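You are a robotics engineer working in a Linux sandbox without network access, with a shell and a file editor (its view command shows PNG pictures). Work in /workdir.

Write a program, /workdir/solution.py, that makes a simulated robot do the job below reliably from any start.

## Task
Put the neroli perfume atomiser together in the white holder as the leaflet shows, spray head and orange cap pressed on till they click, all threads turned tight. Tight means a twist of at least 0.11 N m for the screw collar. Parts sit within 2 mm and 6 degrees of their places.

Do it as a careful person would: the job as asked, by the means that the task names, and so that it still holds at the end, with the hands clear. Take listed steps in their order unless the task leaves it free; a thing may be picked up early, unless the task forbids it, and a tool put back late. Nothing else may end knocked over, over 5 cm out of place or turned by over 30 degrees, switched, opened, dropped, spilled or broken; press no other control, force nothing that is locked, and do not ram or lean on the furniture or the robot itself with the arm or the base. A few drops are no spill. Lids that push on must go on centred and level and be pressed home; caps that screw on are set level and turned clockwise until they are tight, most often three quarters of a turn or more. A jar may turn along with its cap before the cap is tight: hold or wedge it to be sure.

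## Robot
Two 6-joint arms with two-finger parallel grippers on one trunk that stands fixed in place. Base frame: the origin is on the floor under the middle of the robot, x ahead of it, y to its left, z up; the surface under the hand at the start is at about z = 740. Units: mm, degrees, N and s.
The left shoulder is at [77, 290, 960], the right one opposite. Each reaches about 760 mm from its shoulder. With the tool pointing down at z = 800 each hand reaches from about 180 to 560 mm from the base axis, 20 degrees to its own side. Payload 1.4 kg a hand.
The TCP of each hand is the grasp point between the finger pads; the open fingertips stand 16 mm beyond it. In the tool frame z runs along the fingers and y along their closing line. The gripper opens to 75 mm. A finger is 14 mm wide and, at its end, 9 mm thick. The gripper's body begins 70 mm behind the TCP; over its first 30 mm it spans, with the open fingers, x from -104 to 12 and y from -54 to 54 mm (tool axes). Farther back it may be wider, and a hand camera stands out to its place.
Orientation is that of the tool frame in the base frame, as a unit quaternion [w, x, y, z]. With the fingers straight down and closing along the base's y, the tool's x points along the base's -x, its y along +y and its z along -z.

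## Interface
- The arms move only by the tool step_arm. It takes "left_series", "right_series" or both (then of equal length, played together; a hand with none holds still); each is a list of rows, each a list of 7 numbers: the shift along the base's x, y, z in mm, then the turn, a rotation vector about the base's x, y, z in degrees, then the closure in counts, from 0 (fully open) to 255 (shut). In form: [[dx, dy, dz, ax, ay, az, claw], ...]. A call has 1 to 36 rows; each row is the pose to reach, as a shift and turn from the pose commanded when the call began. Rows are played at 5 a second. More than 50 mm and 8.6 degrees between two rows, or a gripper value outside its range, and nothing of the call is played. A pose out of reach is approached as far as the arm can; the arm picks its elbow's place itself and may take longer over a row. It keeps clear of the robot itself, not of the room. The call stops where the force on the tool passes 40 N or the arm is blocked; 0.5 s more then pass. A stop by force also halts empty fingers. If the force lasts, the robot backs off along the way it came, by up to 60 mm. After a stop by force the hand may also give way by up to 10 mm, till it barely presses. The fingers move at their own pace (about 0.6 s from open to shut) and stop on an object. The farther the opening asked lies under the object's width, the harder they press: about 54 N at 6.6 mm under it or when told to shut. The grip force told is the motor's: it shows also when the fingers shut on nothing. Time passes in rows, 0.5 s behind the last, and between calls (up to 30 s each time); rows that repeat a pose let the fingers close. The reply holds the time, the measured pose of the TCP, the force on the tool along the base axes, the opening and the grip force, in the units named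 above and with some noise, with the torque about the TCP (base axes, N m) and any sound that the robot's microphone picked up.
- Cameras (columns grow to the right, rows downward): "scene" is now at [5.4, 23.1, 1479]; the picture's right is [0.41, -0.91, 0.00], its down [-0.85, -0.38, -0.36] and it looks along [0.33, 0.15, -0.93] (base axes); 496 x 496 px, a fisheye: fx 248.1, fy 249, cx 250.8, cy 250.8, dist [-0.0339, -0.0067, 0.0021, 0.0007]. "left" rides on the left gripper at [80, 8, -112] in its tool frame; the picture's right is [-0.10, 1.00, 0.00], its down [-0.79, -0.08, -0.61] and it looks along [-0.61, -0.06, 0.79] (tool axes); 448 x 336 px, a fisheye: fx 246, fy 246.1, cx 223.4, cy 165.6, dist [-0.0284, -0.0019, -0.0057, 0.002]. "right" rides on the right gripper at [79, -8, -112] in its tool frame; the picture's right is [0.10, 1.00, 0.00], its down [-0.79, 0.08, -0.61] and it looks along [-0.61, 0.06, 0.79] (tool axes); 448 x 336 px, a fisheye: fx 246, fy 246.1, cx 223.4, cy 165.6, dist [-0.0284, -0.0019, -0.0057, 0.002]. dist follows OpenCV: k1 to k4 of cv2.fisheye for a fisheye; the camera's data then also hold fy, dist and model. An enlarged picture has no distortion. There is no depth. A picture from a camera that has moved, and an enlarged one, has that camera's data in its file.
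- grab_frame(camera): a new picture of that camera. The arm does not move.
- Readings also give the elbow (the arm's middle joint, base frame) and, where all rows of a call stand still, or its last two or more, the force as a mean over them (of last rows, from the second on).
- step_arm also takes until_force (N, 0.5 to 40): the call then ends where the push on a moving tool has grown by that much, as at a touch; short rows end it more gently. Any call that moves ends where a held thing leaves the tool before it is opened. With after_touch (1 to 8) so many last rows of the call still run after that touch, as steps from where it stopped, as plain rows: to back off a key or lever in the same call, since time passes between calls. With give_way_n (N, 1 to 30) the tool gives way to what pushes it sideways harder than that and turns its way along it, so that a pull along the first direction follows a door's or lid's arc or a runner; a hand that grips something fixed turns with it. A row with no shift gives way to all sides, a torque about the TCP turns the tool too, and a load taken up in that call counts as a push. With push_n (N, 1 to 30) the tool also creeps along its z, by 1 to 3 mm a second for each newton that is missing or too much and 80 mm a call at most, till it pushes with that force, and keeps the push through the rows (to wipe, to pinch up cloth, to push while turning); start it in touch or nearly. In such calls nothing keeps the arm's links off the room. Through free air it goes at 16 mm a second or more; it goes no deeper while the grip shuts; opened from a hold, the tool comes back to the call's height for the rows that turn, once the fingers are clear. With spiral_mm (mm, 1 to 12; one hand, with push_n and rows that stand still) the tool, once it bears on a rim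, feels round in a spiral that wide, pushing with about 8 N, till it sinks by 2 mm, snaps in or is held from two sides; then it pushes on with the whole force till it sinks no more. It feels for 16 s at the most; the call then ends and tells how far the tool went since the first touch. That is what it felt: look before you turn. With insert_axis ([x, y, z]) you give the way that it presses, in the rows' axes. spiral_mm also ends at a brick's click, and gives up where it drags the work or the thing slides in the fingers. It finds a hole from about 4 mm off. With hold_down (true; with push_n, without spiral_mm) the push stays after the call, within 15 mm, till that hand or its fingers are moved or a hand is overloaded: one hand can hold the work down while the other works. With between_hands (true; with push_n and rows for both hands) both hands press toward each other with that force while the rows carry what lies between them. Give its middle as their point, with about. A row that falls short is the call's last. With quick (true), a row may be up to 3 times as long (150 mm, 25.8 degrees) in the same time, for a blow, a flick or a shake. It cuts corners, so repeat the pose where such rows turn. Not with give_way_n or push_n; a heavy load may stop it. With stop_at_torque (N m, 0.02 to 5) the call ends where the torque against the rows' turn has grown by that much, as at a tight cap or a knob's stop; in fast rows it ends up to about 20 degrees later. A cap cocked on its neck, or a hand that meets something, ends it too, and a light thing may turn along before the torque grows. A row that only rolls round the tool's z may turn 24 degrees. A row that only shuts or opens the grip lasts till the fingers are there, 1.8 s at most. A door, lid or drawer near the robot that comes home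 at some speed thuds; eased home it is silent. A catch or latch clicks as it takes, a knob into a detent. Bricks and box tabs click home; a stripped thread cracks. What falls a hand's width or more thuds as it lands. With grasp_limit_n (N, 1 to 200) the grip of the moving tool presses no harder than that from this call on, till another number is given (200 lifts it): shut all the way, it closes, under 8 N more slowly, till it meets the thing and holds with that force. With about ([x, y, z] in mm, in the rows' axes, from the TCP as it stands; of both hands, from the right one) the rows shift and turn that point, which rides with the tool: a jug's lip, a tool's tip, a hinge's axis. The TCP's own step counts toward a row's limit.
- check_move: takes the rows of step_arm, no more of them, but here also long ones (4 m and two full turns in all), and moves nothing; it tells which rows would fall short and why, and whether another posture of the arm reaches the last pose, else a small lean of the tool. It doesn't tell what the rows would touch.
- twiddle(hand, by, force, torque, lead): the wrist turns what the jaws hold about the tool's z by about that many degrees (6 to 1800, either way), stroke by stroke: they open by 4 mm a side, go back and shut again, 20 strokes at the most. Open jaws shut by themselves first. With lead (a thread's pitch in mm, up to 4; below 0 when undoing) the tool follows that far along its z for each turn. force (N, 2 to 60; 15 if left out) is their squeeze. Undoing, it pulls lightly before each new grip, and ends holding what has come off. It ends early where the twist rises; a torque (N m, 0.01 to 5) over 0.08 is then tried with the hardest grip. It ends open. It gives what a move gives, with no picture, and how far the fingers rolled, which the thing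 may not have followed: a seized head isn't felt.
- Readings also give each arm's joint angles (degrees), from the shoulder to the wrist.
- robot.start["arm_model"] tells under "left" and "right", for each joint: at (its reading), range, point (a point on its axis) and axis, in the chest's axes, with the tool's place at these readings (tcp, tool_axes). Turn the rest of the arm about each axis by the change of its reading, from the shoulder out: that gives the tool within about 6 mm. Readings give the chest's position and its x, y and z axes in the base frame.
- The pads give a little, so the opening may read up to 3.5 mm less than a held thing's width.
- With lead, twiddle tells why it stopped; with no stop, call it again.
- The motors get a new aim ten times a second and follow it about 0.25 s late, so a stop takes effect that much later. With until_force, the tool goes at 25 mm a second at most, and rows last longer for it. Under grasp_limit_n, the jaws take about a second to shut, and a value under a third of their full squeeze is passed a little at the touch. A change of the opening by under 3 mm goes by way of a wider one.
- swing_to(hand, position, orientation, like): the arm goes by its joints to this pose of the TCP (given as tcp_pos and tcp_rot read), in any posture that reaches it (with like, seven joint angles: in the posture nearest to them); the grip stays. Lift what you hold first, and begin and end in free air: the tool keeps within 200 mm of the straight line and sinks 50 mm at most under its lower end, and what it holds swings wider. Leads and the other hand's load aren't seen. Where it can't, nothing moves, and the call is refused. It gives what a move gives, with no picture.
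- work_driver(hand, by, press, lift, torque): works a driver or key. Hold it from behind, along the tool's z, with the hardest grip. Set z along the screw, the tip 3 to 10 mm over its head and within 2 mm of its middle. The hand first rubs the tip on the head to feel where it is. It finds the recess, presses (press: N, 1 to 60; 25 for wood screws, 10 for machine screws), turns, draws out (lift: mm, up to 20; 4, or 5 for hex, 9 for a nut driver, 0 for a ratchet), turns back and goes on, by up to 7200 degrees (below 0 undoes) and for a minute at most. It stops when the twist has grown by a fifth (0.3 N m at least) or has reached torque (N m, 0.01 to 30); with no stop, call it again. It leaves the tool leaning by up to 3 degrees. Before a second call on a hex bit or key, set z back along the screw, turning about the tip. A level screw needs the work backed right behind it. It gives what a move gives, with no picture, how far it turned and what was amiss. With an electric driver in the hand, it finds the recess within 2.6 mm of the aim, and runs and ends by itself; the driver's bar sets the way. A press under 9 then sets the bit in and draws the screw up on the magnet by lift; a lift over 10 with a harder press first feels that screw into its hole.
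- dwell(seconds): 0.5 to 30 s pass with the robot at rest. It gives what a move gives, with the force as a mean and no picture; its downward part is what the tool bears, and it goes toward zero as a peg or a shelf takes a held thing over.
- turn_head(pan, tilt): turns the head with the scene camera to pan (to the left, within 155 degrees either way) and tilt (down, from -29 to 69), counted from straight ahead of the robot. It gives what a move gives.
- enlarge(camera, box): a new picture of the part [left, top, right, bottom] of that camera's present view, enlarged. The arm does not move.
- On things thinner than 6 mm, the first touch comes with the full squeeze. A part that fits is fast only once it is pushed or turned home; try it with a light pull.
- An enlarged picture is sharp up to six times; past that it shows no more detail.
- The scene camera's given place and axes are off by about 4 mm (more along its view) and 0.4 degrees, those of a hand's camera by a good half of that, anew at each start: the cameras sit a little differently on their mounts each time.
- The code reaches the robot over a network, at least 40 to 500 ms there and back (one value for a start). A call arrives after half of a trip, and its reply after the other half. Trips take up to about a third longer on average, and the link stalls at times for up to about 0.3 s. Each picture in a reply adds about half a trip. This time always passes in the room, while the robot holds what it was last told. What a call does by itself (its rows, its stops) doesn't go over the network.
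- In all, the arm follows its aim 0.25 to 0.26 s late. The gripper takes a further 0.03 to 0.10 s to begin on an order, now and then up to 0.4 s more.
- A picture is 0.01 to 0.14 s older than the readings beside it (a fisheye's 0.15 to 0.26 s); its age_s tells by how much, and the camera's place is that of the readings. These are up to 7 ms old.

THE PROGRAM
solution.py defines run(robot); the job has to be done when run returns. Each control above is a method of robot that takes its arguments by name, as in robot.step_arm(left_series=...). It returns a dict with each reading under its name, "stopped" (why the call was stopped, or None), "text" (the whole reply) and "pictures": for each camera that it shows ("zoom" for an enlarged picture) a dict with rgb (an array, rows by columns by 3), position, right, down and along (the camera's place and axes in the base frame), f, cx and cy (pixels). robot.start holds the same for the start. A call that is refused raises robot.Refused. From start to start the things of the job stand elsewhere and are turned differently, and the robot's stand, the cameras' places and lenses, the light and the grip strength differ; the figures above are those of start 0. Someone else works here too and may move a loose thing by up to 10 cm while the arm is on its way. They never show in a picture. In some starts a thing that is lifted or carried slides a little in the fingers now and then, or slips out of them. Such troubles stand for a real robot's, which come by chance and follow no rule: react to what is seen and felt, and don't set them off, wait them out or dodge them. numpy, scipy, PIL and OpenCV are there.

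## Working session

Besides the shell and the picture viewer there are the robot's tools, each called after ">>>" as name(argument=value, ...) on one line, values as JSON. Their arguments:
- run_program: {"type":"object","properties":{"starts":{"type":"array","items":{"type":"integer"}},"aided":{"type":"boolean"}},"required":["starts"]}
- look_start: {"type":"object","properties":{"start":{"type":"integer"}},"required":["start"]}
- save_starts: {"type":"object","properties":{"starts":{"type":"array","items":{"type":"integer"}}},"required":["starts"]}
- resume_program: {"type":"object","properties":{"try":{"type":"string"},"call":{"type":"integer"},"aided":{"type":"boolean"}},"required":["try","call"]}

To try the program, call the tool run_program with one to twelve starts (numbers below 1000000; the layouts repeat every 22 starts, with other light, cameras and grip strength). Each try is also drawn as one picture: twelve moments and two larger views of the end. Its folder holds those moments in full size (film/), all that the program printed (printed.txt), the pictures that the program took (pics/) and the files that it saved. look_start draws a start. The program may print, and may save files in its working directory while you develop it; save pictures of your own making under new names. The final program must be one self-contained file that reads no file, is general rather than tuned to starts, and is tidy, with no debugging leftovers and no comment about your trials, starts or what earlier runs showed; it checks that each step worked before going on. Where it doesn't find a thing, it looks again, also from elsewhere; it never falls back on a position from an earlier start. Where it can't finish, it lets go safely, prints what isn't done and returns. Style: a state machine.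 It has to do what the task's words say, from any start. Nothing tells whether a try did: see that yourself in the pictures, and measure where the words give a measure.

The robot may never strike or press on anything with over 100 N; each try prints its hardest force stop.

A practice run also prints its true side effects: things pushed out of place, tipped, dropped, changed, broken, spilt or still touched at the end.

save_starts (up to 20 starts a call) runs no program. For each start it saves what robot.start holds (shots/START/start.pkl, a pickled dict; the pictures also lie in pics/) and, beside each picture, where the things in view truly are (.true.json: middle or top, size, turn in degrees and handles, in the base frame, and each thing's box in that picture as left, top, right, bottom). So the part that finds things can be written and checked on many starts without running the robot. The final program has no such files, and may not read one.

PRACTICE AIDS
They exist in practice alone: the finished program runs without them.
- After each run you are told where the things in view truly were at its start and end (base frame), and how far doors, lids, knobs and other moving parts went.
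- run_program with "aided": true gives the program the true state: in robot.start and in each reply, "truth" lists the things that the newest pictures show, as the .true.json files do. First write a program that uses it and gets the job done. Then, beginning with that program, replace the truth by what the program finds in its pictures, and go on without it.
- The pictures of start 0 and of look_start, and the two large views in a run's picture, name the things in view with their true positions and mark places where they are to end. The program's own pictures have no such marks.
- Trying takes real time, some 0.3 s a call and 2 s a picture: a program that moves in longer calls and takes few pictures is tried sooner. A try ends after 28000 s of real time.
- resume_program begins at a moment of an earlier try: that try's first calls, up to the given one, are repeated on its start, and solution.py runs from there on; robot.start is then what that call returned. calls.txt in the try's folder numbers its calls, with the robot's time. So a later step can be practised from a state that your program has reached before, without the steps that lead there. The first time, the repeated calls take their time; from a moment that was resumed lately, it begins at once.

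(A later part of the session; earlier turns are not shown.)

```bash
cd /workdir; cat src/d_parts.py src/b_vision.py; cat tools/t_mounts.py; cat tools/t_fits.py; ls runs | tail -30
```

```text
# ---------------------------------------------------------------- the things, measured in mm

def hull_planes(points):
    return np.unique(ConvexHull(points).equations.round(6), axis=0)


def label_lines(half_width, y, low, high):
    x = np.copysign(half_width, y)
    corners = [(x, y, low), (-x, y, low), (-x, y, high), (x, y, high)]
    return [(corners[k], corners[(k + 1) % 4]) for k in range(4)]


class Thing:
    """A thing's shape, its origin's height over the table, and its half size and span of heights from there.

    A thing that tapers has that share of its size at each of some heights.
    """

    def __init__(self, name, shape, foot, half_size, span, period=None, taper=None):
        self.name, self.shape, self.foot = name, shape, foot
        self.half_size, self.span, self.period = half_size, span, period
        self.taper = taper or dict.fromkeys(span, 1)
        self.middle = Z * np.average(list(self.taper), weights=np.square(list(self.taper.values())))

    def corners(self):
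        x, y = self.half_size
        if self.period:
            outline = [(x, y), (-x, y), (-x, -y), (x, -y)]
        else:
            outline = [(x * np.cos(a), x * np.sin(a)) for a in np.radians(np.arange(0, 360, 30))]
        return np.array([(share * u, share * v, z) for z, share in self.taper.items() for u, v in outline])

    def levels(self, place):
        """The heights of its lowest and its highest point."""
        heights = carry(place, self.corners())[:, 2]
        return heights.min(), heights.max()

    def resting(self, rotation, spot, level=TABLE_Z):
        """Its pose, turned like this, with its middle over the spot and its lowest point on that level."""
        place = pose(np.r_[spot[:2], 0] - rotation @ self.middle, rotation)
        return raised(place, level - self.levels(place)[0])


class Part(Thing):
    """A thing that the hands take.

    The fingertips grip it tip_height over its origin, with its axis pad_depth behind them; when it has fallen over,
    they grip it at one of the holds along its axis. It falls over when tilted by more than tipping. The other heights
    are those of its origin over the holder: where it clears the work, where it enters a close fit, under which it has
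    entered that, and where it sits.
    """

    def __init__(self, *thing, grip_width, tip_height, pad_depth, squeeze, holds=(), tipping=0, taper=None,
                 clear=0, entry=0, caught=0, seat=0):
        super().__init__(*thing, taper=taper)
        self.grip_width, self.tip_height, self.pad_depth = grip_width, tip_height, pad_depth
        self.squeeze, self.holds, self.tipping = squeeze, holds, tipping
        self.clear, self.entry, self.caught, self.seat = clear, entry, caught, seat


HOLDER = Thing("white holder", Shape(
    lines=rectangle(42, 34.1, 0) + rectangle(24.5, 17.4, 0) + posts(42, 34.1, -27.4, 0) + rectangle(42, 34.1, -27.4),
    boxes=[((-42, -34.1, -27.4), (42, 34.1, 0)), ((-64, -11, -27.4), (64, 11, -23.4))]), 27.4, (42, 34), (-27.4, 0), 180)
STAND = Part("pump stand", Shape(
    lines=rectangle(32, 16, 82) + rectangle(32, 16, 73) + rectangle(32, 32, 5.5) + rectangle(32, 32, 0)
    + posts(32, 14, 5.5, 73) + posts(26.3, 14, 5.5, 73),
    boxes=[((-32, -16, 73), (32, 16, 82)), ((-32, -14, 0), (-26.3, 14, 82)), ((26.3, -14, 0), (32, 14, 82)),
           ((-32, -32, 0), (32, 32, 5.5))]),
    0, (32, 16), (0, 82), 180, grip_width=32, tip_height=70, pad_depth=7, squeeze=25)
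FLASK = Part("flask", Shape(
    borders=label_lines(15.3, -15.1, 29.6, 52.5) + label_lines(15.3, 15.1, 29.6, 52.5),
    rounded=[((-22.1, -15, -1.1), (22.1, 15, 66), 3.7)], rings=[(80.9, 8.5), (80.9, 6.7)], walls=[(67, 80, 8.65)],
    boxes=[((-20.8, -13.7, 0.3), (20.8, 13.7, 64.7)), ((-18, -15, 4), (18, 15, 61))], drums=[(64, 80.9, 8.45)]),
    0, (22, 15), (0, 81), 180,
    grip_width=44, tip_height=33, pad_depth=14, squeeze=35, holds=(42, 56, 24), tipping=22,
    clear=0, entry=0, caught=-15, seat=-20)
PUMP = Part("pump", Shape(
    rings=[(0.6, 8), (12.4, 5.85), (18.5, 1.75), (-69, 1.2)],
    walls=[(1.5, 12, 6.05), (13, 18.3, 1.95), (-14, -1, 4.7), (-68, -23, 1.2)],
    drums=[(0.5, 0.6, 8), (0, 12.4, 5.85), (0, 18.5, 1.75), (-15, 0, 4.7), (-69, 0, 1.2)]), 82, (8, 8), (-69, 19),
    grip_width=12, tip_height=5, pad_depth=4.5, squeeze=30, holds=(9,), taper={-69: 0.2, 0: 1, 12.4: 0.8, 19: 0.25},
    clear=130, entry=78, caught=65, seat=61)
COLLAR = Part("collar", Shape(
    rings=[(0, 9.6), (0, 14.2), (1.5, 14.2), (15.4, 11.6), (15.4, 6.6)], walls=[(2, 15.4, 11.6)],
    drums=[(0, 1.5, 14.2), (0, 15.4, 11.6)]), 0, (14, 14), (0, 15.4),
    grip_width=23, tip_height=6.5, pad_depth=4.5, squeeze=28, holds=(10,), tipping=62, taper={0: 1, 15.4: 0.85},
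    clear=80, entry=66, caught=61, seat=51)
HEAD = Part("spray head", Shape(
    rings=[(0, 3.6), (0, 7.1), (13.6, 6.85)], walls=[(0, 13, 7.1)], drums=[(0, 13.6, 6.85), (0, 13, 7.1)]), 0, (7, 7), (0, 14),
    grip_width=14, tip_height=4, pad_depth=5, squeeze=40, holds=(9,), tipping=44,
    clear=80, entry=80, caught=81, seat=75)
CAP = Part("orange cap", Shape(
    rings=[(0, 11.8), (0, 13.05), (0, 14.95), (42.4, 14.6)], walls=[(0, 41.5, 14.95)], drums=[(0, 42.4, 14.6), (0, 41.5, 14.95)]),
    0, (15, 15), (0, 42.6),
    grip_width=30, tip_height=18, pad_depth=12, squeeze=40, holds=(25,), tipping=34,
    clear=90, entry=67.3, caught=61, seat=53.3)
PARTS = [FLASK, PUMP, COLLAR, HEAD, CAP]
# The tilt of the parts whose axis is not level when they lie on the table.
LYING_TILT = {PUMP: 85, COLLAR: 101}

# A finger in the tool frame, by levels: z, its far edge's x, its thickness. Its near edge runs straight.
FINGER_LEVELS = [(16.0, -7.7, 3.2), (-11.4, -32.4, 8.0), (-33.1, -52.0, 17.1), (-62.0, -100.0, 28.0)]
FINGER_NEAR_X, FINGER_TIP_Z = 5.7, 16.0
# How far a finger's far edge may touch things, by levels: z and x.
FINGER_REACH = [(-60.0, -104.0), (-45.0, -90.0), (-17.0, -60.0), (3.5, -34.0), (16.0, -7.7)]


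def finger_solid(sign):
    corners = [[(x, sign * y, z) for x in (far, FINGER_NEAR_X) for y in (0.4, thick)] for z, far, thick in FINGER_LEVELS]
    return Shape(hulls=[hull_planes(a + b) for a, b in zip(corners, corners[1:])])


FINGER_SOLIDS = {sign: finger_solid(sign) for sign in (-1, 1)}
PALM = Shape(boxes=[((-104, -43, -100), (12, 43, -66))])


def finger_outline(width):
    """The outline of the open fingers as the hand's camera sees it."""
    lines = []
    for sign in (-1, 1):
        def at(x, out, z):
            return x, sign * (width / 2 + out), z
        lines += [(at(5.67, 3.46, 14.48), at(5.67, 8.05, -11.43)), (at(5.67, 8.05, -11.43), at(5.67, 17.12, -33.14)),
                  (at(5.67, 1.00, 15.98), at(5.67, 2.85, 15.98)), (at(4.65, 0.48, 15.98), at(-7.74, 0.48, 15.98)),
                  (at(-9.59, 0.48, 13.93), at(-44.61, 2.51, -24.98))]
    return Shape(lines=lines)


@functools.lru_cache(maxsize=None)
def hand_points(width):
    """Points on the outside of the fingers, the palm and the camera, in the tool frame."""
    points = []
    heights, _, thicknesses = np.array(FINGER_LEVELS[::-1]).T
    for z in np.r_[np.arange(16, 4, -2.5), np.arange(3.5, -63, -4), -72]:
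        far, thick = np.interp(z, *np.array(FINGER_REACH).T), max(np.interp(z, heights, thicknesses), 8)
        for x in np.linspace(far, FINGER_NEAR_X, int((FINGER_NEAR_X - far) / 14) + 2):
            points += [(x, sign * (width / 2 + out), z) for sign in (-1, 1) for out in (0, thick)]
    points += [(x, y, z) for x in np.linspace(-104, 12, 8) for y in np.linspace(-43, 43, 7) for z in (-70, -85, -100)]
    points += [(x, 0, -118) for x in (20, 35, 50, 65)]
    points += [(x, y, z) for x, z in ((70, -120), (88, -106), (102, -124)) for y in (-20, -7, 7, 20)]
    return np.array(points, float)


# ---------------------------------------------------------------- pictures and edge fitting

class Picture:
    """A picture with its camera. Points are given in the camera's frame."""

    def __init__(self, data):
        self.rgb = np.asarray(data["rgb"]).astype(np.float32)
        self.height, self.width = self.rgb.shape[:2]
        axes = np.array([data["right"], data["down"], data["along"]], float).T
        self.pose = pose(data["position"], Rotation.from_matrix(axes).as_matrix())
        self.focal = np.array([data["f"], data.get("fy", data["f"])], float)
        self.centre = np.array([data["cx"], data["cy"]], float)
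        self.dist = np.array(data["dist"], float) if data.get("model") == "fisheye" else None
        self.smooth = cv2.GaussianBlur(self.rgb, (0, 0), 0.8)
        self.level = cv2.GaussianBlur(self.rgb, (0, 0), 3.0) + 14.0
        self.fields = {}

    def field(self, blur):
        """Edge directions as doubled angles, with a length that saturates at clear edges."""
        if blur not in self.fields:
            gx, gy = (cv2.Sobel(self.smooth, -1, *order) / 8 / self.level for order in ((1, 0), (0, 1)))
            xx, yy, diagonal = contrast(gx) ** 2, contrast(gy) ** 2, contrast(gx + gy) ** 2
            doubled = np.dstack([xx - yy, diagonal - xx - yy]) / (xx + yy + 0.02 ** 2)[..., None]
            self.fields[blur] = cv2.GaussianBlur(doubled.astype(np.float32), (0, 0), blur)
        return self.fields[blur]

    def project(self, points):
        points = np.asarray(points, float)
        if self.dist is None:
            flat = points[..., :2] / np.maximum(points[..., 2:], 1e-3)
        else:
            radius = np.maximum(np.linalg.norm(points[..., :2], axis=-1, keepdims=True), 1e-9)
            angle = np.arctan2(radius, points[..., 2:])
            flat = points[..., :2] / radius * angle * np.polyval(np.r_[self.dist[::-1], 1], angle ** 2)
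        return flat * self.focal + self.centre

    def rays(self, pixels):
        """Directions through pixels of an enlarged (undistorted) picture."""
        flat = (np.asarray(pixels, float) - self.centre) / self.focal
        return unit(np.concatenate([flat, np.ones_like(flat[..., :1])], axis=-1))

    def holds(self, pixels, margin=3):
        return ((pixels >= margin) & (pixels <= np.array([self.width, self.height]) - 1 - margin)).all(axis=-1)

    def pixels_of(self, base_points):
        return self.project(carry(inverse(self.pose), base_points))

    @staticmethod
    def sample(image, pixels):
        pixels = np.asarray(pixels, np.float32)
        return cv2.remap(image, pixels[..., 0], pixels[..., 1], cv2.INTER_LINEAR, borderMode=cv2.BORDER_REPLICATE)


class Shape:
    """A rigid thing as straight edges, rounded blocks, and rings and walls about its z axis; its solids hide edges.

    Borders are straight edges that run anticlockwise round a whiter patch.
    """

    def __init__(self, borders=(), lines=(), rounded=(), rings=(), walls=(), boxes=(), drums=(), hulls=()):
        self.lines = [(np.array(a, float), np.array(b, float)) for a, b in (*borders, *lines)]
        self.border_count = len(borders)
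        self.rounded, self.rings, self.walls, self.drums = list(rounded), list(rings), list(walls), list(drums)
        self.hulls = list(hulls)
        for low, high in boxes:
            self.hulls.append(np.c_[np.r_[np.eye(3), -np.eye(3)], np.r_[-np.array(high), low]])

    def edges(self, eye, step):
        """Points, directions and edge numbers of all edges, seen from the eye."""
        lines = list(self.lines)
        for low, high, radius in self.rounded:
            middle, core = np.add(low, high) / 2, np.subtract(high, low) / 2 - radius
            for out in map(np.array, itertools.product((-1, 0, 1), repeat=3)):
                if np.abs(out).sum() == 2:
                    along = core * (out == 0)
                    normal = unit(np.cross(along, eye - middle - out * core))
                    normal *= np.sign(normal @ out)
                    if (normal * out >= 0).all():
                        point = middle + out * core + radius * normal
                        lines.append((point - along, point + along))
        reach = np.hypot(eye[0], eye[1])
        for low, high, radius in self.walls:
            if reach > radius:
                for side in (-1, 1):
                    angle = np.arctan2(eye[1], eye[0]) + side * np.arccos(radius / reach)
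                    foot = radius * np.array([np.cos(angle), np.sin(angle), 0])
                    lines.append((foot + low * Z, foot + high * Z))
        points, directions = [], []
        for a, b in lines:
            count = max(2, int(np.linalg.norm(b - a) / step))
            points.append(a + np.outer((np.arange(count) + 0.5) / count, b - a))
            directions.append(np.tile(unit(b - a), (count, 1)))
        for height, radius in self.rings:
            angle = np.linspace(0, 2 * np.pi, max(12, int(2 * np.pi * radius / step)), endpoint=False)
            points.append(np.c_[radius * np.cos(angle), radius * np.sin(angle), np.full_like(angle, height)])
            directions.append(np.c_[-np.sin(angle), np.cos(angle), 0 * angle])
        numbers = np.concatenate([np.full(len(p), k) for k, p in enumerate(points)])
        return np.concatenate(points), np.concatenate(directions), numbers

    def hides(self, eye, points, grow):
        """Which of the points lie behind this thing's solids, each grown by so many mm."""
        hidden = np.zeros(len(points), bool)
        way = points - eye + 1e-9
        for planes in self.hulls:
            speed = way @ planes[:, :3].T
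            meet = (grow - planes[:, 3] - planes[:, :3] @ eye) / speed
            enter = np.where(speed < 0, meet, 0).max(axis=1)
            leave = np.where(speed > 0, meet, 1).min(axis=1)
            hidden |= np.maximum(enter, 0) < np.minimum(leave, 1)
        for low, high, radius in self.drums:
            a = (way[:, :2] ** 2).sum(axis=1)
            b = way[:, :2] @ eye[:2]
            root = np.sqrt(np.maximum(b * b - a * (eye[:2] @ eye[:2] - (radius + grow) ** 2), 0))
            ends = (np.array([[low - grow], [high + grow]]) - eye[2]) / way[:, 2]
            enter = np.maximum((-b - root) / a, ends.min(axis=0))
            leave = np.minimum((-b + root) / a, ends.max(axis=0))
            hidden |= np.maximum(enter, 0) < np.minimum(leave, 1)
        return hidden


def rectangle(half_x, half_y, z):
    corners = [(half_x, half_y, z), (-half_x, half_y, z), (-half_x, -half_y, z), (half_x, -half_y, z)]
    return [(corners[k], corners[(k + 1) % 4]) for k in range(4)]


def posts(half_x, half_y, low, high):
    return [((x, y, low), (x, y, high)) for x in (-half_x, half_x) for y in (-half_y, half_y)]


def visible_edges(picture, shape, frame, blockers=(), spacing=3.0):
    """The shape's edge points that the picture shows, with their pixels, normals and edge numbers."""
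    eye = inverse(frame)[:3, 3]
    points, directions, numbers = shape.edges(eye, spacing * np.linalg.norm(eye) / picture.focal[0])
    seen = carry(frame, points)
    pixels = picture.project(seen)
    along = picture.project(carry(frame, points + 0.05 * directions)) - pixels
    keep = picture.holds(pixels) & (seen[:, 2] > 10) & ~shape.hides(eye, points, -0.06)
    for other, other_frame, grow in blockers:
        back = inverse(other_frame)
        keep &= ~other.hides(back[:3, 3], carry(back, seen), grow)
    normals = unit(np.c_[along[:, 1], -along[:, 0]] + 1e-12)
    return points[keep], pixels[keep], normals[keep], numbers[keep]


def contrast(change):
    """Size of a relative change of colour; a change of hue counts more than one of shade."""
    shade = change.mean(axis=-1)
    return np.sqrt(shade ** 2 + 3.0 * ((change - shade[..., None]) ** 2).sum(axis=-1))


def edge_profiles(picture, shape, pixels, normals, numbers, reach):
    """Edge strength across each edge point, in steps of half a pixel, averaged along the edge."""
    offsets = np.arange(-2 * reach - 2, 2 * reach + 3) / 2
    grid = pixels[:, None] + normals[:, None] * offsets[None, :, None]
    colours = picture.sample(picture.smooth, grid)
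    change = (colours[:, 2:] - colours[:, :-2]) / picture.sample(picture.level, grid)[:, 1:-1]
    runs = np.flatnonzero((np.diff(numbers) != 0) | (np.linalg.norm(np.diff(pixels, axis=0), axis=1) > 8)) + 1
    change = np.concatenate([uniform_filter1d(part, 3, axis=0, mode="nearest") for part in np.split(change, runs)])
    wrong_way = (numbers < shape.border_count)[:, None] & (change[..., 2] < 0)
    return offsets[1:-1], np.where(wrong_way, 0, contrast(change))


def match_edges(picture, shape, pixels, normals, numbers, reach):
    """Offset of the likeliest edge from each point, and a weight for it."""
    offsets, strength = edge_profiles(picture, shape, pixels, normals, numbers, reach)
    before, middle, after = strength[:, :-2], strength[:, 1:-1], strength[:, 2:]
    worth = np.where((middle >= before) & (middle > after), middle / (middle + 0.05), 0)
    best = (worth * np.exp(-(offsets[1:-1] / (reach + 1)) ** 2)).argmax(axis=1)
    row = np.arange(len(best))
    a, b, c = before[row, best], middle[row, best], after[row, best]
    fine = np.clip(0.5 * (c - a) / np.maximum(2 * b - a - c, 1e-6), -0.5, 0.5)
    weight = np.where(worth[row, best] > 0, b ** 2 / (b ** 2 + 0.025 ** 2), 0)
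    return offsets[1:-1][best] + 0.5 * fine, weight


class Fit:
    """A shape's pose in a camera's frame, the share of its edges found there, and the pose's information."""

    def __init__(self, frame, support=0.0, count=0, information=None):
        self.frame, self.support, self.count, self.information = frame, support, count, information


def fit_shape(pictures, shape, frame, prior, blockers=(), reaches=(8, 5, 3, 2, 2)):
    """Fit a shape to the edges in pictures from one place; prior(frame) gives residuals in sigmas."""
    nudges = [twist(step) for step in np.eye(6) * 1e-3]
    damping = np.diag([1e-6] * 5 + [1e-6 if shape.lines else 1e6])
    result = Fit(frame)
    for reach in reaches:
        sets = []
        for picture in pictures:
            points, pixels, normals, numbers = visible_edges(picture, shape, frame, blockers)
            if len(points) > 3:
                offsets, weight = match_edges(picture, shape, pixels, normals, numbers, reach)
                sets.append((picture, points, pixels + normals * offsets[:, None], normals, weight))
        if not sets:
            return Fit(frame)
        found = np.concatenate([entry[4] for entry in sets])

        def misses(candidate):
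            return np.concatenate([((picture.project(carry(candidate, points)) - targets) * normals).sum(axis=1)
                                   for picture, points, targets, normals, _ in sets])

        for _ in range(4):
            miss, pull = misses(frame), prior(frame)
            slope = np.array([misses(frame @ nudge) - miss for nudge in nudges]).T * 1e3
            slope[:, 5] *= bool(shape.lines)
            pull_slope = np.array([prior(frame @ nudge) - pull for nudge in nudges]).T * 1e3
            weight = found / (1 + (miss / (0.3 * reach)) ** 2) ** 2 / max(1.0, found.sum() / 30)
            information = slope.T @ (slope * weight[:, None])
            step = np.linalg.solve(information + pull_slope.T @ pull_slope + damping,
                                   -slope.T @ (weight * miss) - pull_slope.T @ pull)
            frame = frame @ twist(step)
        support = float((found * (np.abs(misses(frame)) < 1.0)).mean())
        result = Fit(frame, support, len(found), information)
    return result


def near(frame, spread):
    """A prior that keeps a pose near this one, with a covariance in its own axes (mm and degrees)."""
    back, scale = inverse(frame), np.linalg.inv(np.linalg.cholesky(spread))
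    return lambda candidate: scale @ twist_of(back @ candidate)


def variances(*sigmas):
    return np.diag(np.square(sigmas, dtype=float))


def search_shape(picture, shape, frames, window, blockers=(), count=4, blur=1.5):
    """Slide the shape, in each of these poses, across the picture by up to window mm; the best poses first."""
    found = []
    field = picture.field(blur)
    for frame in frames:
        points, pixels, normals, _ = visible_edges(picture, shape, frame, blockers, spacing=2.0)
        if len(points) < 8:
            continue
        middle = carry(frame, points.mean(axis=0))
        span = int(window * picture.focal[0] / np.linalg.norm(middle)) + 1
        cells = np.round(pixels).astype(int)
        low, high = cells.min(axis=0), cells.max(axis=0) + 1
        template = np.zeros((*(high - low)[::-1], 2), np.float32)
        template[cells[:, 1] - low[1], cells[:, 0] - low[0]] = np.c_[
            normals[:, 0] ** 2 - normals[:, 1] ** 2, 2 * normals[:, 0] * normals[:, 1]]
        padded = cv2.copyMakeBorder(field, span, span, span, span, cv2.BORDER_CONSTANT)
        score = cv2.matchTemplate(padded[low[1]:high[1] + 2 * span, low[0]:high[0] + 2 * span], template, cv2.TM_CCORR)
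        score /= len(points)
        peaks = np.argwhere(score == maximum_filter(score, 9))
        for row, column in peaks[np.argsort(-score[peaks[:, 0], peaks[:, 1]])[:count]]:
            ray = picture.rays(picture.project(middle) + (column - span, row - span))
            found.append((score[row, column], pose(ray * np.linalg.norm(middle) - middle) @ frame))
    found.sort(key=lambda entry: -entry[0])
    return [frame for _, frame in found[:count]]


# calibrated camera mounts against the given ones, from the last checkpoint of runs
from t_fits import *
import sys
for k in sys.argv[1:]:
  for d in sorted(glob.glob(f'/workdir/runs/{k}*')):
    fs=sorted(glob.glob(d+'/ck_*_plan.pk'),key=lambda f:int(f.split('ck_')[1].split('_')[0]))
    if not fs: continue
    try: job=g['restore'](fs[-1])
    except Exception as e: continue
    for h in job.hands:
        if h.anchored: print(d.split('/')[-1],h.side[0],'mount change (camera axes)',twist_of(inverse(h.given_mount)@h.mount).round(1),'given',h.given_mount[:3,3].round(1),'f',h.lens.focal[0].round())
import off,glob,numpy as np,collections
g=off.build(); globals().update({k:v for k,v in g.items() if k!='__name__'})
def load(d):
    g['_LAST']=[CAP,CAP,COLLAR,CAP,HEAD][int(d.split('start')[-1])%5]
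    f=open(d+'/fits.pkl','rb')
    while True:
        try: yield g['_Un'](f).load()
        except Exception: return
T={t.name:t for t in PARTS+[HOLDER,STAND]}
best_fit0=g['_best_fit']
037_start232
037_start233
037_start234
037_start235
037_start237
037_start239
037_start244
037_start266
038_start242
038_start244
038_start250
038_start254
038_start259
038_start261
038_start266
038_start288
038_start310
038_start332
039_start243
039_start245
039_start246
039_start247
039_start248
039_start249
039_start251
039_start252
039_start253
039_start254
039_start310
039_start354
```

```bash
cd /workdir; ls runs/039_start254 | head -40; ls runs/039_start254/pics | head -80; tools/py tools/nar.py 039_start254 | head -80; tools/py tools/t_mounts.py 039 038
```

```text
calls.txt
ck_025_plan.pk
ck_082_plan.pk
ck_132_plan.pk
ck_184_plan.pk
ck_251_plan.pk
ck_280_plan.pk
ck_309_plan.pk
ck_337_plan.pk
ck_365_plan.pk
ck_397_plan.pk
ck_429_plan.pk
ck_448_plan.pk
ck_478_plan.pk
ck_508_plan.pk
ck_542_plan.pk
ck_575_plan.pk
ck_579_plan.pk
ck_582_plan.pk
ck_588_plan.pk
ck_594_plan.pk
ck_611_plan.pk
ck_643_plan.pk
ck_672_plan.pk
film
film.png
fits.pkl
locs.pkl
log.txt
ov_029_0.jpg
ov_031_0.jpg
ov_035_0.jpg
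ov_051_0.jpg
ov_056_0.jpg
ov_086_0.jpg
ov_091_0.jpg
ov_108_0.jpg
ov_116_0.jpg
ov_117_0.jpg
ov_117_1.jpg
000_left.json
000_left.png
000_right.json
000_right.png
000_scene.json
000_scene.png
005_zoom.json
005_zoom.png
007_zoom.json
007_zoom.png
010_zoom.json
010_zoom.png
012_zoom.json
012_zoom.png
014_zoom.json
014_zoom.png
017_zoom.json
017_zoom.png
018_zoom.json
018_zoom.png
019_zoom.json
019_zoom.png
020_zoom.json
020_zoom.png
021_zoom.json
021_zoom.png
022_zoom.json
022_zoom.png
023_zoom.json
023_zoom.png
024_zoom.json
024_zoom.png
025_zoom.json
025_zoom.png
026_zoom.json
026_zoom.png
028_zoom.json
028_zoom.png
029_zoom.json
029_zoom.png
033_zoom.json
033_zoom.png
034_zoom.json
034_zoom.png
036_zoom.json
036_zoom.png
041_zoom.json
041_zoom.png
060_zoom.json
060_zoom.png
067_zoom.json
067_zoom.png
088_zoom.json
088_zoom.png
089_zoom.json
089_zoom.png
090_zoom.json
090_zoom.png
092_zoom.json
092_zoom.png
093_zoom.json
093_zoom.png
094_zoom.json
094_zoom.png
095_zoom.json
095_zoom.png
096_zoom.json
096_zoom.png
097_zoom.json
097_zoom.png
098_zoom.json
098_zoom.png
102_zoom.json
102_zoom.png
103_zoom.json
103_zoom.png
109_zoom.json
109_zoom.png
129_zoom.json
129_zoom.png
start@0 survey@12.. | 21 loc (([613.7 -8.7 780.5]) 95 0) 0.76 ([613 -7 780] 94 0)
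plan@25 | plan (14.3 'right' G(270 51 hold=0) 36.9 50 ([380. -60])) tilt 0.00
approach@29 grasp@35 set_down@51 | set down (738.1 820.3) 1.8
survey@69 | 74 loc (([380.6 -59.4 780.5]) 128 0) 0.59 ([381 -57 780] 127 0)
   74 likeliest of 8 in 1 views (([380.6 -59.4 780.5]) 128 0)
plan@82 | plan (3.2 'right' G(270 29 hold=0) 0.16 29 None) tilt 0.00
approach@83 | 85 loc (([379.4 -58.8 780.5]) 128 0) 0.81 ([381 -57 780] 127 0)
   85 likeliest of 5 in 2 views (([379.4 -58.8 780.5]) 128 0)
grasp@91 carry@108 | TROUBLE the flask slipped in the fingers
regain@110 inspect@113 verify@115 | placed flask None
survey@118 | 131 loc (([357.9 -49.6 755.7]) -137 89) 0.64 ([360 -46 755] 133 90)
. | 132 likeliest of 2 in 1 views (([357.9 -49.6 755.8]) -137 89)
plan@132 | plan (15.4 'right' G(180 51 hold=42) 108.7 -34 ([300. -140])) tilt 88.9
approach@132 | 134 loc (([356.7 -49.9 755.6]) -137 89) 0.73 ([360 -46 755] 133 90)
   134 likeliest of 4 in 2 views (([356.7 -49.9 755.6]) -137 89)
grasp@141 set_down@154 | set down (742.2 825.3) 4.3
survey@170 | 176 loc (([301.1 -137.4 780.5]) 18 0) 0.71 ([302 -134 780] -162 0)
   176 likeliest of 3 in 1 views (([301.1 -137.4 780.5]) 18 0)
plan@184 | plan (3 'left' G(270 29 hold=0) 0.16 29 None) tilt 0.00
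approach@187 | 189 loc (([304.5 -139.1 780.5]) 20 0) 0.68 ([302 -134 780] -162 0)
   189 likeliest of 6 in 2 views (([304.5 -139  780.5]) 20 0)
grasp@195 carry@213 insert@218 judge@229 | inserted 1.6 [-0.20 -1.6 -19.7 -0.40 -0.40 0.20] pump [136.6 -86.6]
release@231 verify@236 | placed flask -19.8
survey@238 | 244 loc (([556  159.9 825.7]) 88 0) 0.92 ([556 160 797] -93 0)
plan@251 | plan (3.1 'left' G(252 29 hold=0) 324 29 None) tilt 0.00
approach@252 grasp@258 | TROUBLE the fingers didn't close on the pump
regain@264 survey@268 | 273 loc (([558.3 160  825.7]) 88 0) 0.90 ([559 160 797] -93 0)
plan@280 | plan (4.4 'left' G(288 29 hold=0) 300 29 None) tilt 0.00
approach@281 grasp@286 | TROUBLE the fingers didn't close on the pump
regain@293 survey@297 | 302 loc (([559.5 161.8 825.7]) 87 0) 0.94 ([559 162 797] -93 0)
plan@309 | plan (4.8 'left' G(216 29 hold=0) 300 29 None) tilt 0.00
approach@310 grasp@316 | TROUBLE the fingers didn't close on the pump
regain@321 survey@325 | 330 loc (([561.8 161.9 825.7]) 87 0) 0.93 ([562 162 797] -93 0)
plan@337 | plan (8.1 'left' G(312 35 hold=0) 276 35 None) tilt 0.00
approach@338 grasp@343 | TROUBLE the fingers didn't close on the pump
regain@349 survey@353 | 358 loc (([562  162.8 825.7]) 87 0) 0.91 ([562 163 797] -93 0)
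plan@365 | plan (10.4 'left' G(264 35 hold=0) 276 35 None) tilt 0.00
approach@366 grasp@372 | TROUBLE the fingers didn't close on the pump
regain@381 survey@385 | 390 loc (([565.8 163.2 825.7]) 87 0) 0.94 ([566 163 797] -93 0)
plan@397 | plan (10.9 'left' G(204 35 hold=0) 276 35 None) tilt 0.00
approach@398 grasp@404 | TROUBLE the fingers didn't close on the pump
regain@413 survey@417 | 422 loc (([637.7 182.4 748.3]) 51 85) 0.77 ([570 160 797] -92 0)
   422 likeliest of 1 in 1 views (([620.1 174.5 748.4]) -134 85)
plan@429 | plan (167.4 'left' G(180 51 hold=0) 220 -33.6 None) tilt 84.6
   shove None 151.2
approach@430 | 433 loc (([600.5 147.1 775.6]) 45 62) 0.37 ([570 160 797] -92 0)
   433 likeliest of 8 in 1 views (([625.9 173.2 748]) -49 90)
   TROUBLE the pump isn't where it was seen
regain@434 survey@437 | 448 loc (([570  159.8 825.7]) 86 0) 0.94 ([570 160 797] -92 0)
plan@448 | plan (13 'left' G(240 35 hold=0) 260 35 None) tilt 0.00
approach@448 grasp@456 | TROUBLE the pump slipped in the fingers
regain@464 survey@467 | 478 loc (([569.2 159.6 825.7]) 86 0) 0.94 ([569 160 797] -108 0)
plan@478 | plan (15.5 'left' G(284 35 hold=0) 260 35 None) tilt 0.00
approach@479 grasp@486 | TROUBLE the fingers didn't close on the pump
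regain@492 survey@496 | 501 loc (([570.4 162  825.7]) 86 0) 0.93 ([570 162 797] -109 0)
plan@508 | plan (18.1 'left' G(228 35 hold=0) 260 35 None) tilt 0.00
approach@509 grasp@517 | TROUBLE the fingers didn't close on the pump
regain@526 survey@530 | 535 loc (([575.9 159.8 825.7]) 87 0) 0.95 ([576 160 797] -107 0)
plan@542 | plan (19.5 'left' G(308 35 hold=0) 260 35 None) tilt 0.00
approach@543 grasp@548 | TROUBLE the fingers didn't close on the pump
regain@559 survey@563 | 568 loc (([638.6 166.6 748.5]) 31 85) 0.69 ([576 162 797] -107 0)
   568 likeliest of 1 in 1 views (([618.4 163.7 748.4]) -153 85)
plan@575 | plan (171.3 'left' G(180 51 hold=0) 220 -33.6 None) tilt 84.6
   shove None 160.5
approach@576 | 578 loc (([586.2 158.8 749.4]) -150 84) 0.44 ([576 162 797] -107 0)
   578 likeliest of 6 in 1 views (([598.8 168.6 749.3]) 27 112)
plan@579 | plan (189.2 'left' G(0 51 hold=0) -95 50 ([340. 20])) tilt 113
   shove None 160.5
approach@579 | 581 loc (([570.9 154.1 747.7]) -154 99) 0.52 ([576 162 797] -107 0)
   581 likeliest of 11 in 1 views (([555.8 144.9 747.5]) -152 97)
plan@582 | plan (171.4 'right' G(180 51 hold=0) 51.3 34 ([380. 100])) tilt 99.1
   shove None 147.8
approach@584 | 587 loc (([596.3 148.3 748.2]) -58 86) 0.34 ([576 162 797] -107 0)
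   587 likeliest of 9 in 1 views (([604.5 145.7 749.6]) 4 116)
plan@588 | plan (188 'left' G(0 51 hold=0) -95 50 ([340. 20])) tilt 115.4
   shove None 159
approach@590 | 593 loc (([585.9 158.7 747.8]) -174 100) 0.56 ([576 162 797] -107 0)
   593 likeliest of 3 in 2 views (([578.5 159.8 747.8]) -175 100)
plan@594 | plan (176.8 'left' G(180 8 hold=0) -65.6 -6.4 ([340. 60])) tilt 104.4
   shove None 149.8
039_start243 l mount change (camera axes) [ 1.3  1.1  2.9  0.   0.  -0.1] given [  78.9    7.8 -113.2] f 246.0
039_start243 r mount change (camera axes) [ 0.6  2.6  4.1 -0.  -0.  -0.2] given [  79.9   -7.7 -112.6] f 246.0
039_start245 r mount change (camera axes) [-1.8  1.7 -0.   0.  -0.1 -0.1] given [  79.8   -7.4 -112.6] f 246.0
039_start246 l mount change (camera axes) [ 2.2  0.5 -2.6 -0.   0.1  0. ] given [  80.2    7.7 -113.1] f 246.0
039_start246 r mount change (camera axes) [ 0.7 -0.5 -0.4  0.1  0.   0. ] given [  79.    -7.6 -112.5] f 246.0
039_start247 r mount change (camera axes) [-1.1  1.8 -4.2 -0.  -0.1 -0. ] given [  79.6   -7.2 -112.6] f 246.0
039_start248 r mount change (camera axes) [ 1.1  1.2  2.4  0.   0.  -0.1] given [  79.9   -7.1 -112.7] f 246.0
039_start249 r mount change (camera axes) [-0.1 -1.3  1.2  0.1 -0.  -0. ] given [  79.1   -7.2 -112.6] f 246.0
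039_start251 r mount change (camera axes) [-0.5  0.3 -0.3  0.   0.   0.1] given [  79.2   -8.  -112.8] f 246.0
039_start252 r mount change (camera axes) [-1.8 -3.   0.4  0.1 -0.1  0.1] given [  78.9   -7.5 -112.6] f 246.0
039_start253 l mount change (camera axes) [ 0.8 -0.1 -2.9  0.   0.   0. ] given [  79.9    7.1 -113.1] f 246.0
039_start253 r mount change (camera axes) [-0.4 -1.4 -0.7  0.1 -0.   0. ] given [  79.2   -7.2 -112.7] f 246.0
039_start254 l mount change (camera axes) [ 3.1  0.9  0.5 -0.1  0.1  0.1] given [  79.     8.  -113.5] f 246.0
039_start254 r mount change (camera axes) [0.2 1.3 1.8 0.  0.  0.1] given [  79.9   -8.  -112.6] f 246.0
039_start310 r mount change (camera axes) [-2.   0.8 -1.1  0.  -0.1  0.1] given [  79.3   -7.2 -112.5] f 246.0
039_start354 r mount change (camera axes) [-3.4 -0.4 -0.4 -0.  -0.1  0.1] given [  80.1   -7.3 -112.7] f 246.0
038_start242 l mount change (camera axes) [-1.6  0.6  2.2  0.1 -0.   0.1] given [  79.8    8.7 -113.2] f 246.0
038_start242 r mount change (camera axes) [ 0.7 -0.2  4.1  0.1  0.   0.1] given [  79.2   -8.7 -112.8] f 246.0
038_start244 r mount change (camera axes) [-0.7  0.7 -4.4 -0.  -0.   0. ] given [  79.2   -7.5 -112.3] f 246.0
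038_start250 r mount change (camera axes) [ 0.8  0.1 -4.6  0.   0.  -0. ] given [  79.8   -7.6 -112.4] f 246.0
038_start254 r mount change (camera axes) [0.2 1.3 1.8 0.  0.  0.1] given [  79.9   -8.  -112.6] f 246.0
038_start259 l mount change (camera axes) [ 0.4  1.2 -2.4 -0.  -0.  -0.2] given [  79.7    8.2 -112.9] f 246.0
038_start259 r mount change (camera axes) [-2.2  0.5  0.4  0.1 -0.1 -0. ] given [  79.4   -8.  -112.1] f 246.0
038_start261 r mount change (camera axes) [ 0.4  0.5 -3.   0.  -0.  -0.1] given [  79.1   -7.5 -112.7] f 246.0
038_start266 r mount change (camera axes) [ 3.3 -2.6 -5.1  0.1  0.1  0. ] given [  79.    -8.  -112.6] f 246.0
038_start288 r mount change (camera axes) [-0.7  2.2  1.  -0.  -0.   0.1] given [  79.5   -8.3 -112.8] f 246.0
038_start310 r mount change (camera axes) [-2.   0.8 -1.1  0.  -0.1  0.1] given [  79.3   -7.2 -112.5] f 246.0
038_start332 r mount change (camera axes) [ 0.5  0.7  2.9  0.1 -0.   0. ] given [  79.4   -7.3 -112.6] f 246.0
```

```bash
cd /workdir; sed -n 290,360p src/h_job.py; cat exp/dev.py | head -150
```

```text
    def start(self):
        """Find the holder; each new search turns the head differently, and takes the arms farther out of its view."""
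        before = self.attempt("find the holder for", 3)
        for hand in self.hands:
            hand.reach(parked(hand.side, SIDES[hand.side] * 10 * before), within=25)
        holder = self.lookout.find_holder((-40 - 12 * before, 40 + 12 * before, 0), (56, 46, 66)[before])
        if holder is None:
            return "start"
        self.places[HOLDER] = holder
        for hand in self.hands:
            hand.reach(parked(hand.side, heading(holder[:3, 3])), within=25)
        return "survey"

    def survey(self):
        """With the arms out of the way, find all parts that are still to be fitted."""
        self.in_the_way = None
        self.attempt("find", 16)
        self.park()
        self.lookout.face(self.places[HOLDER][:3, 3])
        missing = [part for part in [STAND] + self.todo if not self.find_again(part)]
        overview = self.lookout.overview()
        for part in missing:
            self.find_among(part, self.lookout, overview)
        if STAND in self.places and self.stand_home is None:
            self.stand_home = self.places[STAND][:3, 3].copy()
        self.backdrop = overview.without(self.places, self.hands)
        self.others, self.spots = self.backdrop.heights(), overview.bare_spots()
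        return "plan" if self.part in self.places else "search"

    def search(self):
        """Look for the part from other places with a hand's camera, and where the parked arm hid the table."""
        part, holder = self.part, self.places[HOLDER][:3, 3]
        count = self.attempt("search for", 16)
        if count % 8 == 7:
            self.misses.clear()
        if count % 4 == 2 and self.attempts[part, "reach"]:
            return "inspect"
        self.fallen.setdefault(part, holder)
        target = (self.fallen[part], holder, holder + turn(Z * 60 * count) @ (130, 0, 0))[min(count % 4, 2)]
        self.take_up(self.nearest_hand(target))
        self.travel(self.planner().search_pose(self.hand, target, (50, -50)[(count + count // 4) % 2]), within=15)
        for camera in (self.hand, self.lookout):
            overview = camera.overview()
            if part is PUMP and STAND not in self.places:
                self.find_among(STAND, camera, overview)
            if self.find_among(part, camera, overview):
                self.unmap(part)
                return "plan"
        return "search"

    def inspect(self):
        """Look whether the part has come to sit on the work."""
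        self.take_up(self.hand or self.nearest_hand(self.places[HOLDER][:3, 3]))
        self.travel(self.planner().view_of_work(self.hand), within=10)
        self.places[self.part] = raised(self.places[HOLDER], self.part.seat + 2)
        return "verify"

    def plan(self):
        """Choose how to take the part; first make room for that, if there is too little."""
        self.in_the_way = None
        part, place, planner = self.part, self.places[self.part], self.planner()
        before = self.attempt("reach", 18)
        self.choice = planner.best(place)
        log('plan', self.choice and (self.choice.cost, self.choice.hand.side, *self.choice[2:]), 'tilt', tilt_of(place))
        cost = self.choice.cost if self.choice else 1000
        clearings = [(plan.cost + gain, thing, plan) for thing, gain in self.movable().items() if cost > gain + 9 and before < 5
                     for plan in self.clearing_plans(thing, planner.outlook(place) - gain)]
        if clearings:
            _, self.in_the_way, self.choice = min(clearings, key=lambda clearing: clearing[0])
            log('clearing', self.in_the_way.name, self.choice.cost, self.choice.hand.side, *self.choice[2:])


# ======================= dev overlay (never in the final program)
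import pickle, io, time, traceback, os, resource
np.set_printoptions(precision=1,suppress=True,linewidth=200)
_LOG=[None]; T0=time.time()
def log(*a):
    if _LOG[0] is None: _LOG[0]=open('log.txt','w')
    print(*a,file=_LOG[0],flush=True)
class Rec:
    def __init__(s,robot,n=0):
        s.r=robot; s.start=robot.start; s.Refused=robot.Refused; s.n=n; s.f=open('rec.pkl','wb'); s.tag=None; s.truth={}
        s.put('start',{},robot.start)
    def put(s,name,kw,r):
        d={k:v for k,v in r.items() if k!='pictures'}
        d['pictures']={c:{k:v for k,v in p.items() if k!='rgb'} for c,p in r.get('pictures',{}).items()}
        for t in r.get('truth',[]) or []: s.truth[t['name']]=t
        pickle.dump(dict(n=s.n,name=name,kw=kw,r=d,tag=s.tag),s.f); s.f.flush()
        if name in('step_arm','twiddle','dwell'):
            for h in('left','right'):
                if h+'_series' in kw or kw.get('hand')==h:
                    rows=kw.get(h+'_series',[[]]); o={k:v for k,v in kw.items() if 'series' not in k}
                    extra=[l for l in r['text'].split('\n') if not l.startswith(('left_','right_','chest','clock','head pan')) and 'joints allow' not in l and 'stops so far' not in l]
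                    log(f"  {s.n} {h[0]} {len(rows)}x{np.array(rows[-1])} {o or ''} -> {np.array(r[h+'_tcp_pos'])} F{np.array(r[h+'_contact_force'])} T{r[h+'_torque']} w{r[h+'_width']} g{r[h+'_grip_force']}",*extra)
    def __getattr__(s,name):
        def f(**kw):
            s.n+=1
            r=getattr(s.r,name)(**kw); s.put(name,kw,r); return r
        return f
REC=[None]
def overlay(P,shape,frame,blockers,text,name):
    im=(255*(P.rgb/255.)**0.7).astype(np.uint8); sc=1.5
    im=cv2.resize(im,None,fx=sc,fy=sc,interpolation=cv2.INTER_CUBIC)
    for u,v in visible_edges(P,shape,frame,blockers,spacing=5)[1]: cv2.circle(im,(int(((u+.5)*sc-.5)*16),int(((v+.5)*sc-.5)*16)),14,(0,255,0),-1,cv2.LINE_AA,4)
    if P.width==448: im=im[::-1,::-1].copy()
    cv2.putText(im,text,(3,20),0,.7,(255,255,0),2,cv2.LINE_AA)
    k=0
    while os.path.exists(f'ov_{REC[0].n:03d}_{k}.jpg'): k+=1
    cv2.imwrite(f'ov_{REC[0].n:03d}_{k}.jpg',im[:,:,::-1])
_best_fit=best_fit
def best_fit(picture,thing,frame,spread,window,blockers,*a,**k):
    fit=_best_fit(picture,thing,frame,spread,window,blockers,*a,**k)
    d=twist_of(inverse(frame)@fit.frame)
    log(f'  {REC[0].n} fit {thing.name} s={fit.support:.2f} n={fit.count} d={d} sig={np.sqrt(np.diag(spread))} f={picture.focal[0]:.0f} dist={np.linalg.norm(frame[:3,3]):.0f}')
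    overlay(picture,thing.shape,fit.frame,blockers,f'{REC[0].n} {thing.name} {fit.support:.2f}',thing.name)
    with open('fits.pkl','ab') as f: _Pk(f).dump(dict(n=REC[0].n,thing=thing.name,frame=frame,fit=fit.frame,support=fit.support,spread=spread,window=window,tag=REC[0].tag,
        pic=dict(rgb=picture.rgb.astype(np.uint8),position=picture.pose[:3,3],right=picture.pose[:3,0],down=picture.pose[:3,1],along=picture.pose[:3,2],f=picture.focal[0],cx=picture.centre[0],cy=picture.centre[1]),blockers=blockers))
    return fit
def _names():
    d={}
    for k,v in globals().items():
        if k.startswith('_'): continue
        if isinstance(v,Thing): d[id(v)]=k; d[id(v.shape)]=k+'.shape'
        elif isinstance(v,type) and v.__module__==Thing.__module__: d[id(v)]=k
    for s in(-1,1): d[id(FINGER_SOLIDS[s])]=f'FINGER_SOLIDS[{s}]'
    d[id(REC[0])]='REC[0]'
    return d
class _Pk(pickle.Pickler):
    def __init__(s,f): super().__init__(f); s.names=_names()
    def persistent_id(s,o): return s.names.get(id(o))
class _Un(pickle.Unpickler):
    def persistent_load(s,p): return eval(p,globals())
def checkpoint(job,state):
    import gzip
    log(f'== {REC[0].n} {state} {job.part.name if job.todo else 0} t={time.time()-T0:.0f} rss={resource.getrusage(0).ru_maxrss//1024} cpu={time.process_time():.0f}'); REC[0].tag=state
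    if state=='plan':
        b,job.backdrop=job.backdrop,None
        with gzip.open(f'ck_{REC[0].n:03d}_{state}.pk','wb',1) as f: _Pk(f).dump(job)
        job.backdrop=b
def restore(path):
    import gzip
    return _Un(gzip.open(path,'rb')).load()
NAMES={FLASK:'neroli flask',PUMP:'spray pump',COLLAR:'screw collar',HEAD:'spray head',CAP:'perfume overcap',STAND:'pump holder'}
_locate=locate
_locate_part=locate_part
def _desc(thing,place): return None if place is None else (carry(place,thing.middle),round(facing(place)),round(tilt_of(place)))
_likeliest=likeliest
def likeliest(part,places,views,known):
    place=_likeliest(part,places,views,known); log(f'  {REC[0].n} likeliest of {len(places)} in {len(views)} views',_desc(part,place)); return place
def locate_part(picture,thing,middle,known,*a,**k):
    found=_locate_part(picture,thing,middle,known,*a,**k); place,worth=found[0][:2] if found else (None,0)
    t=REC[0].truth.get(NAMES.get(thing))
    log(f'  {REC[0].n} locate {thing.name} at {middle[:2]} ->',_desc(thing,place),f'{worth:.2f}',t and (t['centre'],t['yaw'],t['tilt']))
    with open('locs.pkl','ab') as f: _Pk(f).dump(dict(n=REC[0].n,thing=thing,middle=middle,known=known,place=place,worth=worth,truth=t,args=a,
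        pic=dict(rgb=picture.rgb.astype(np.uint8),position=picture.pose[:3,3],right=picture.pose[:3,0],down=picture.pose[:3,1],along=picture.pose[:3,2],f=picture.focal[0],cx=picture.centre[0],cy=picture.centre[1])))
    return found
```

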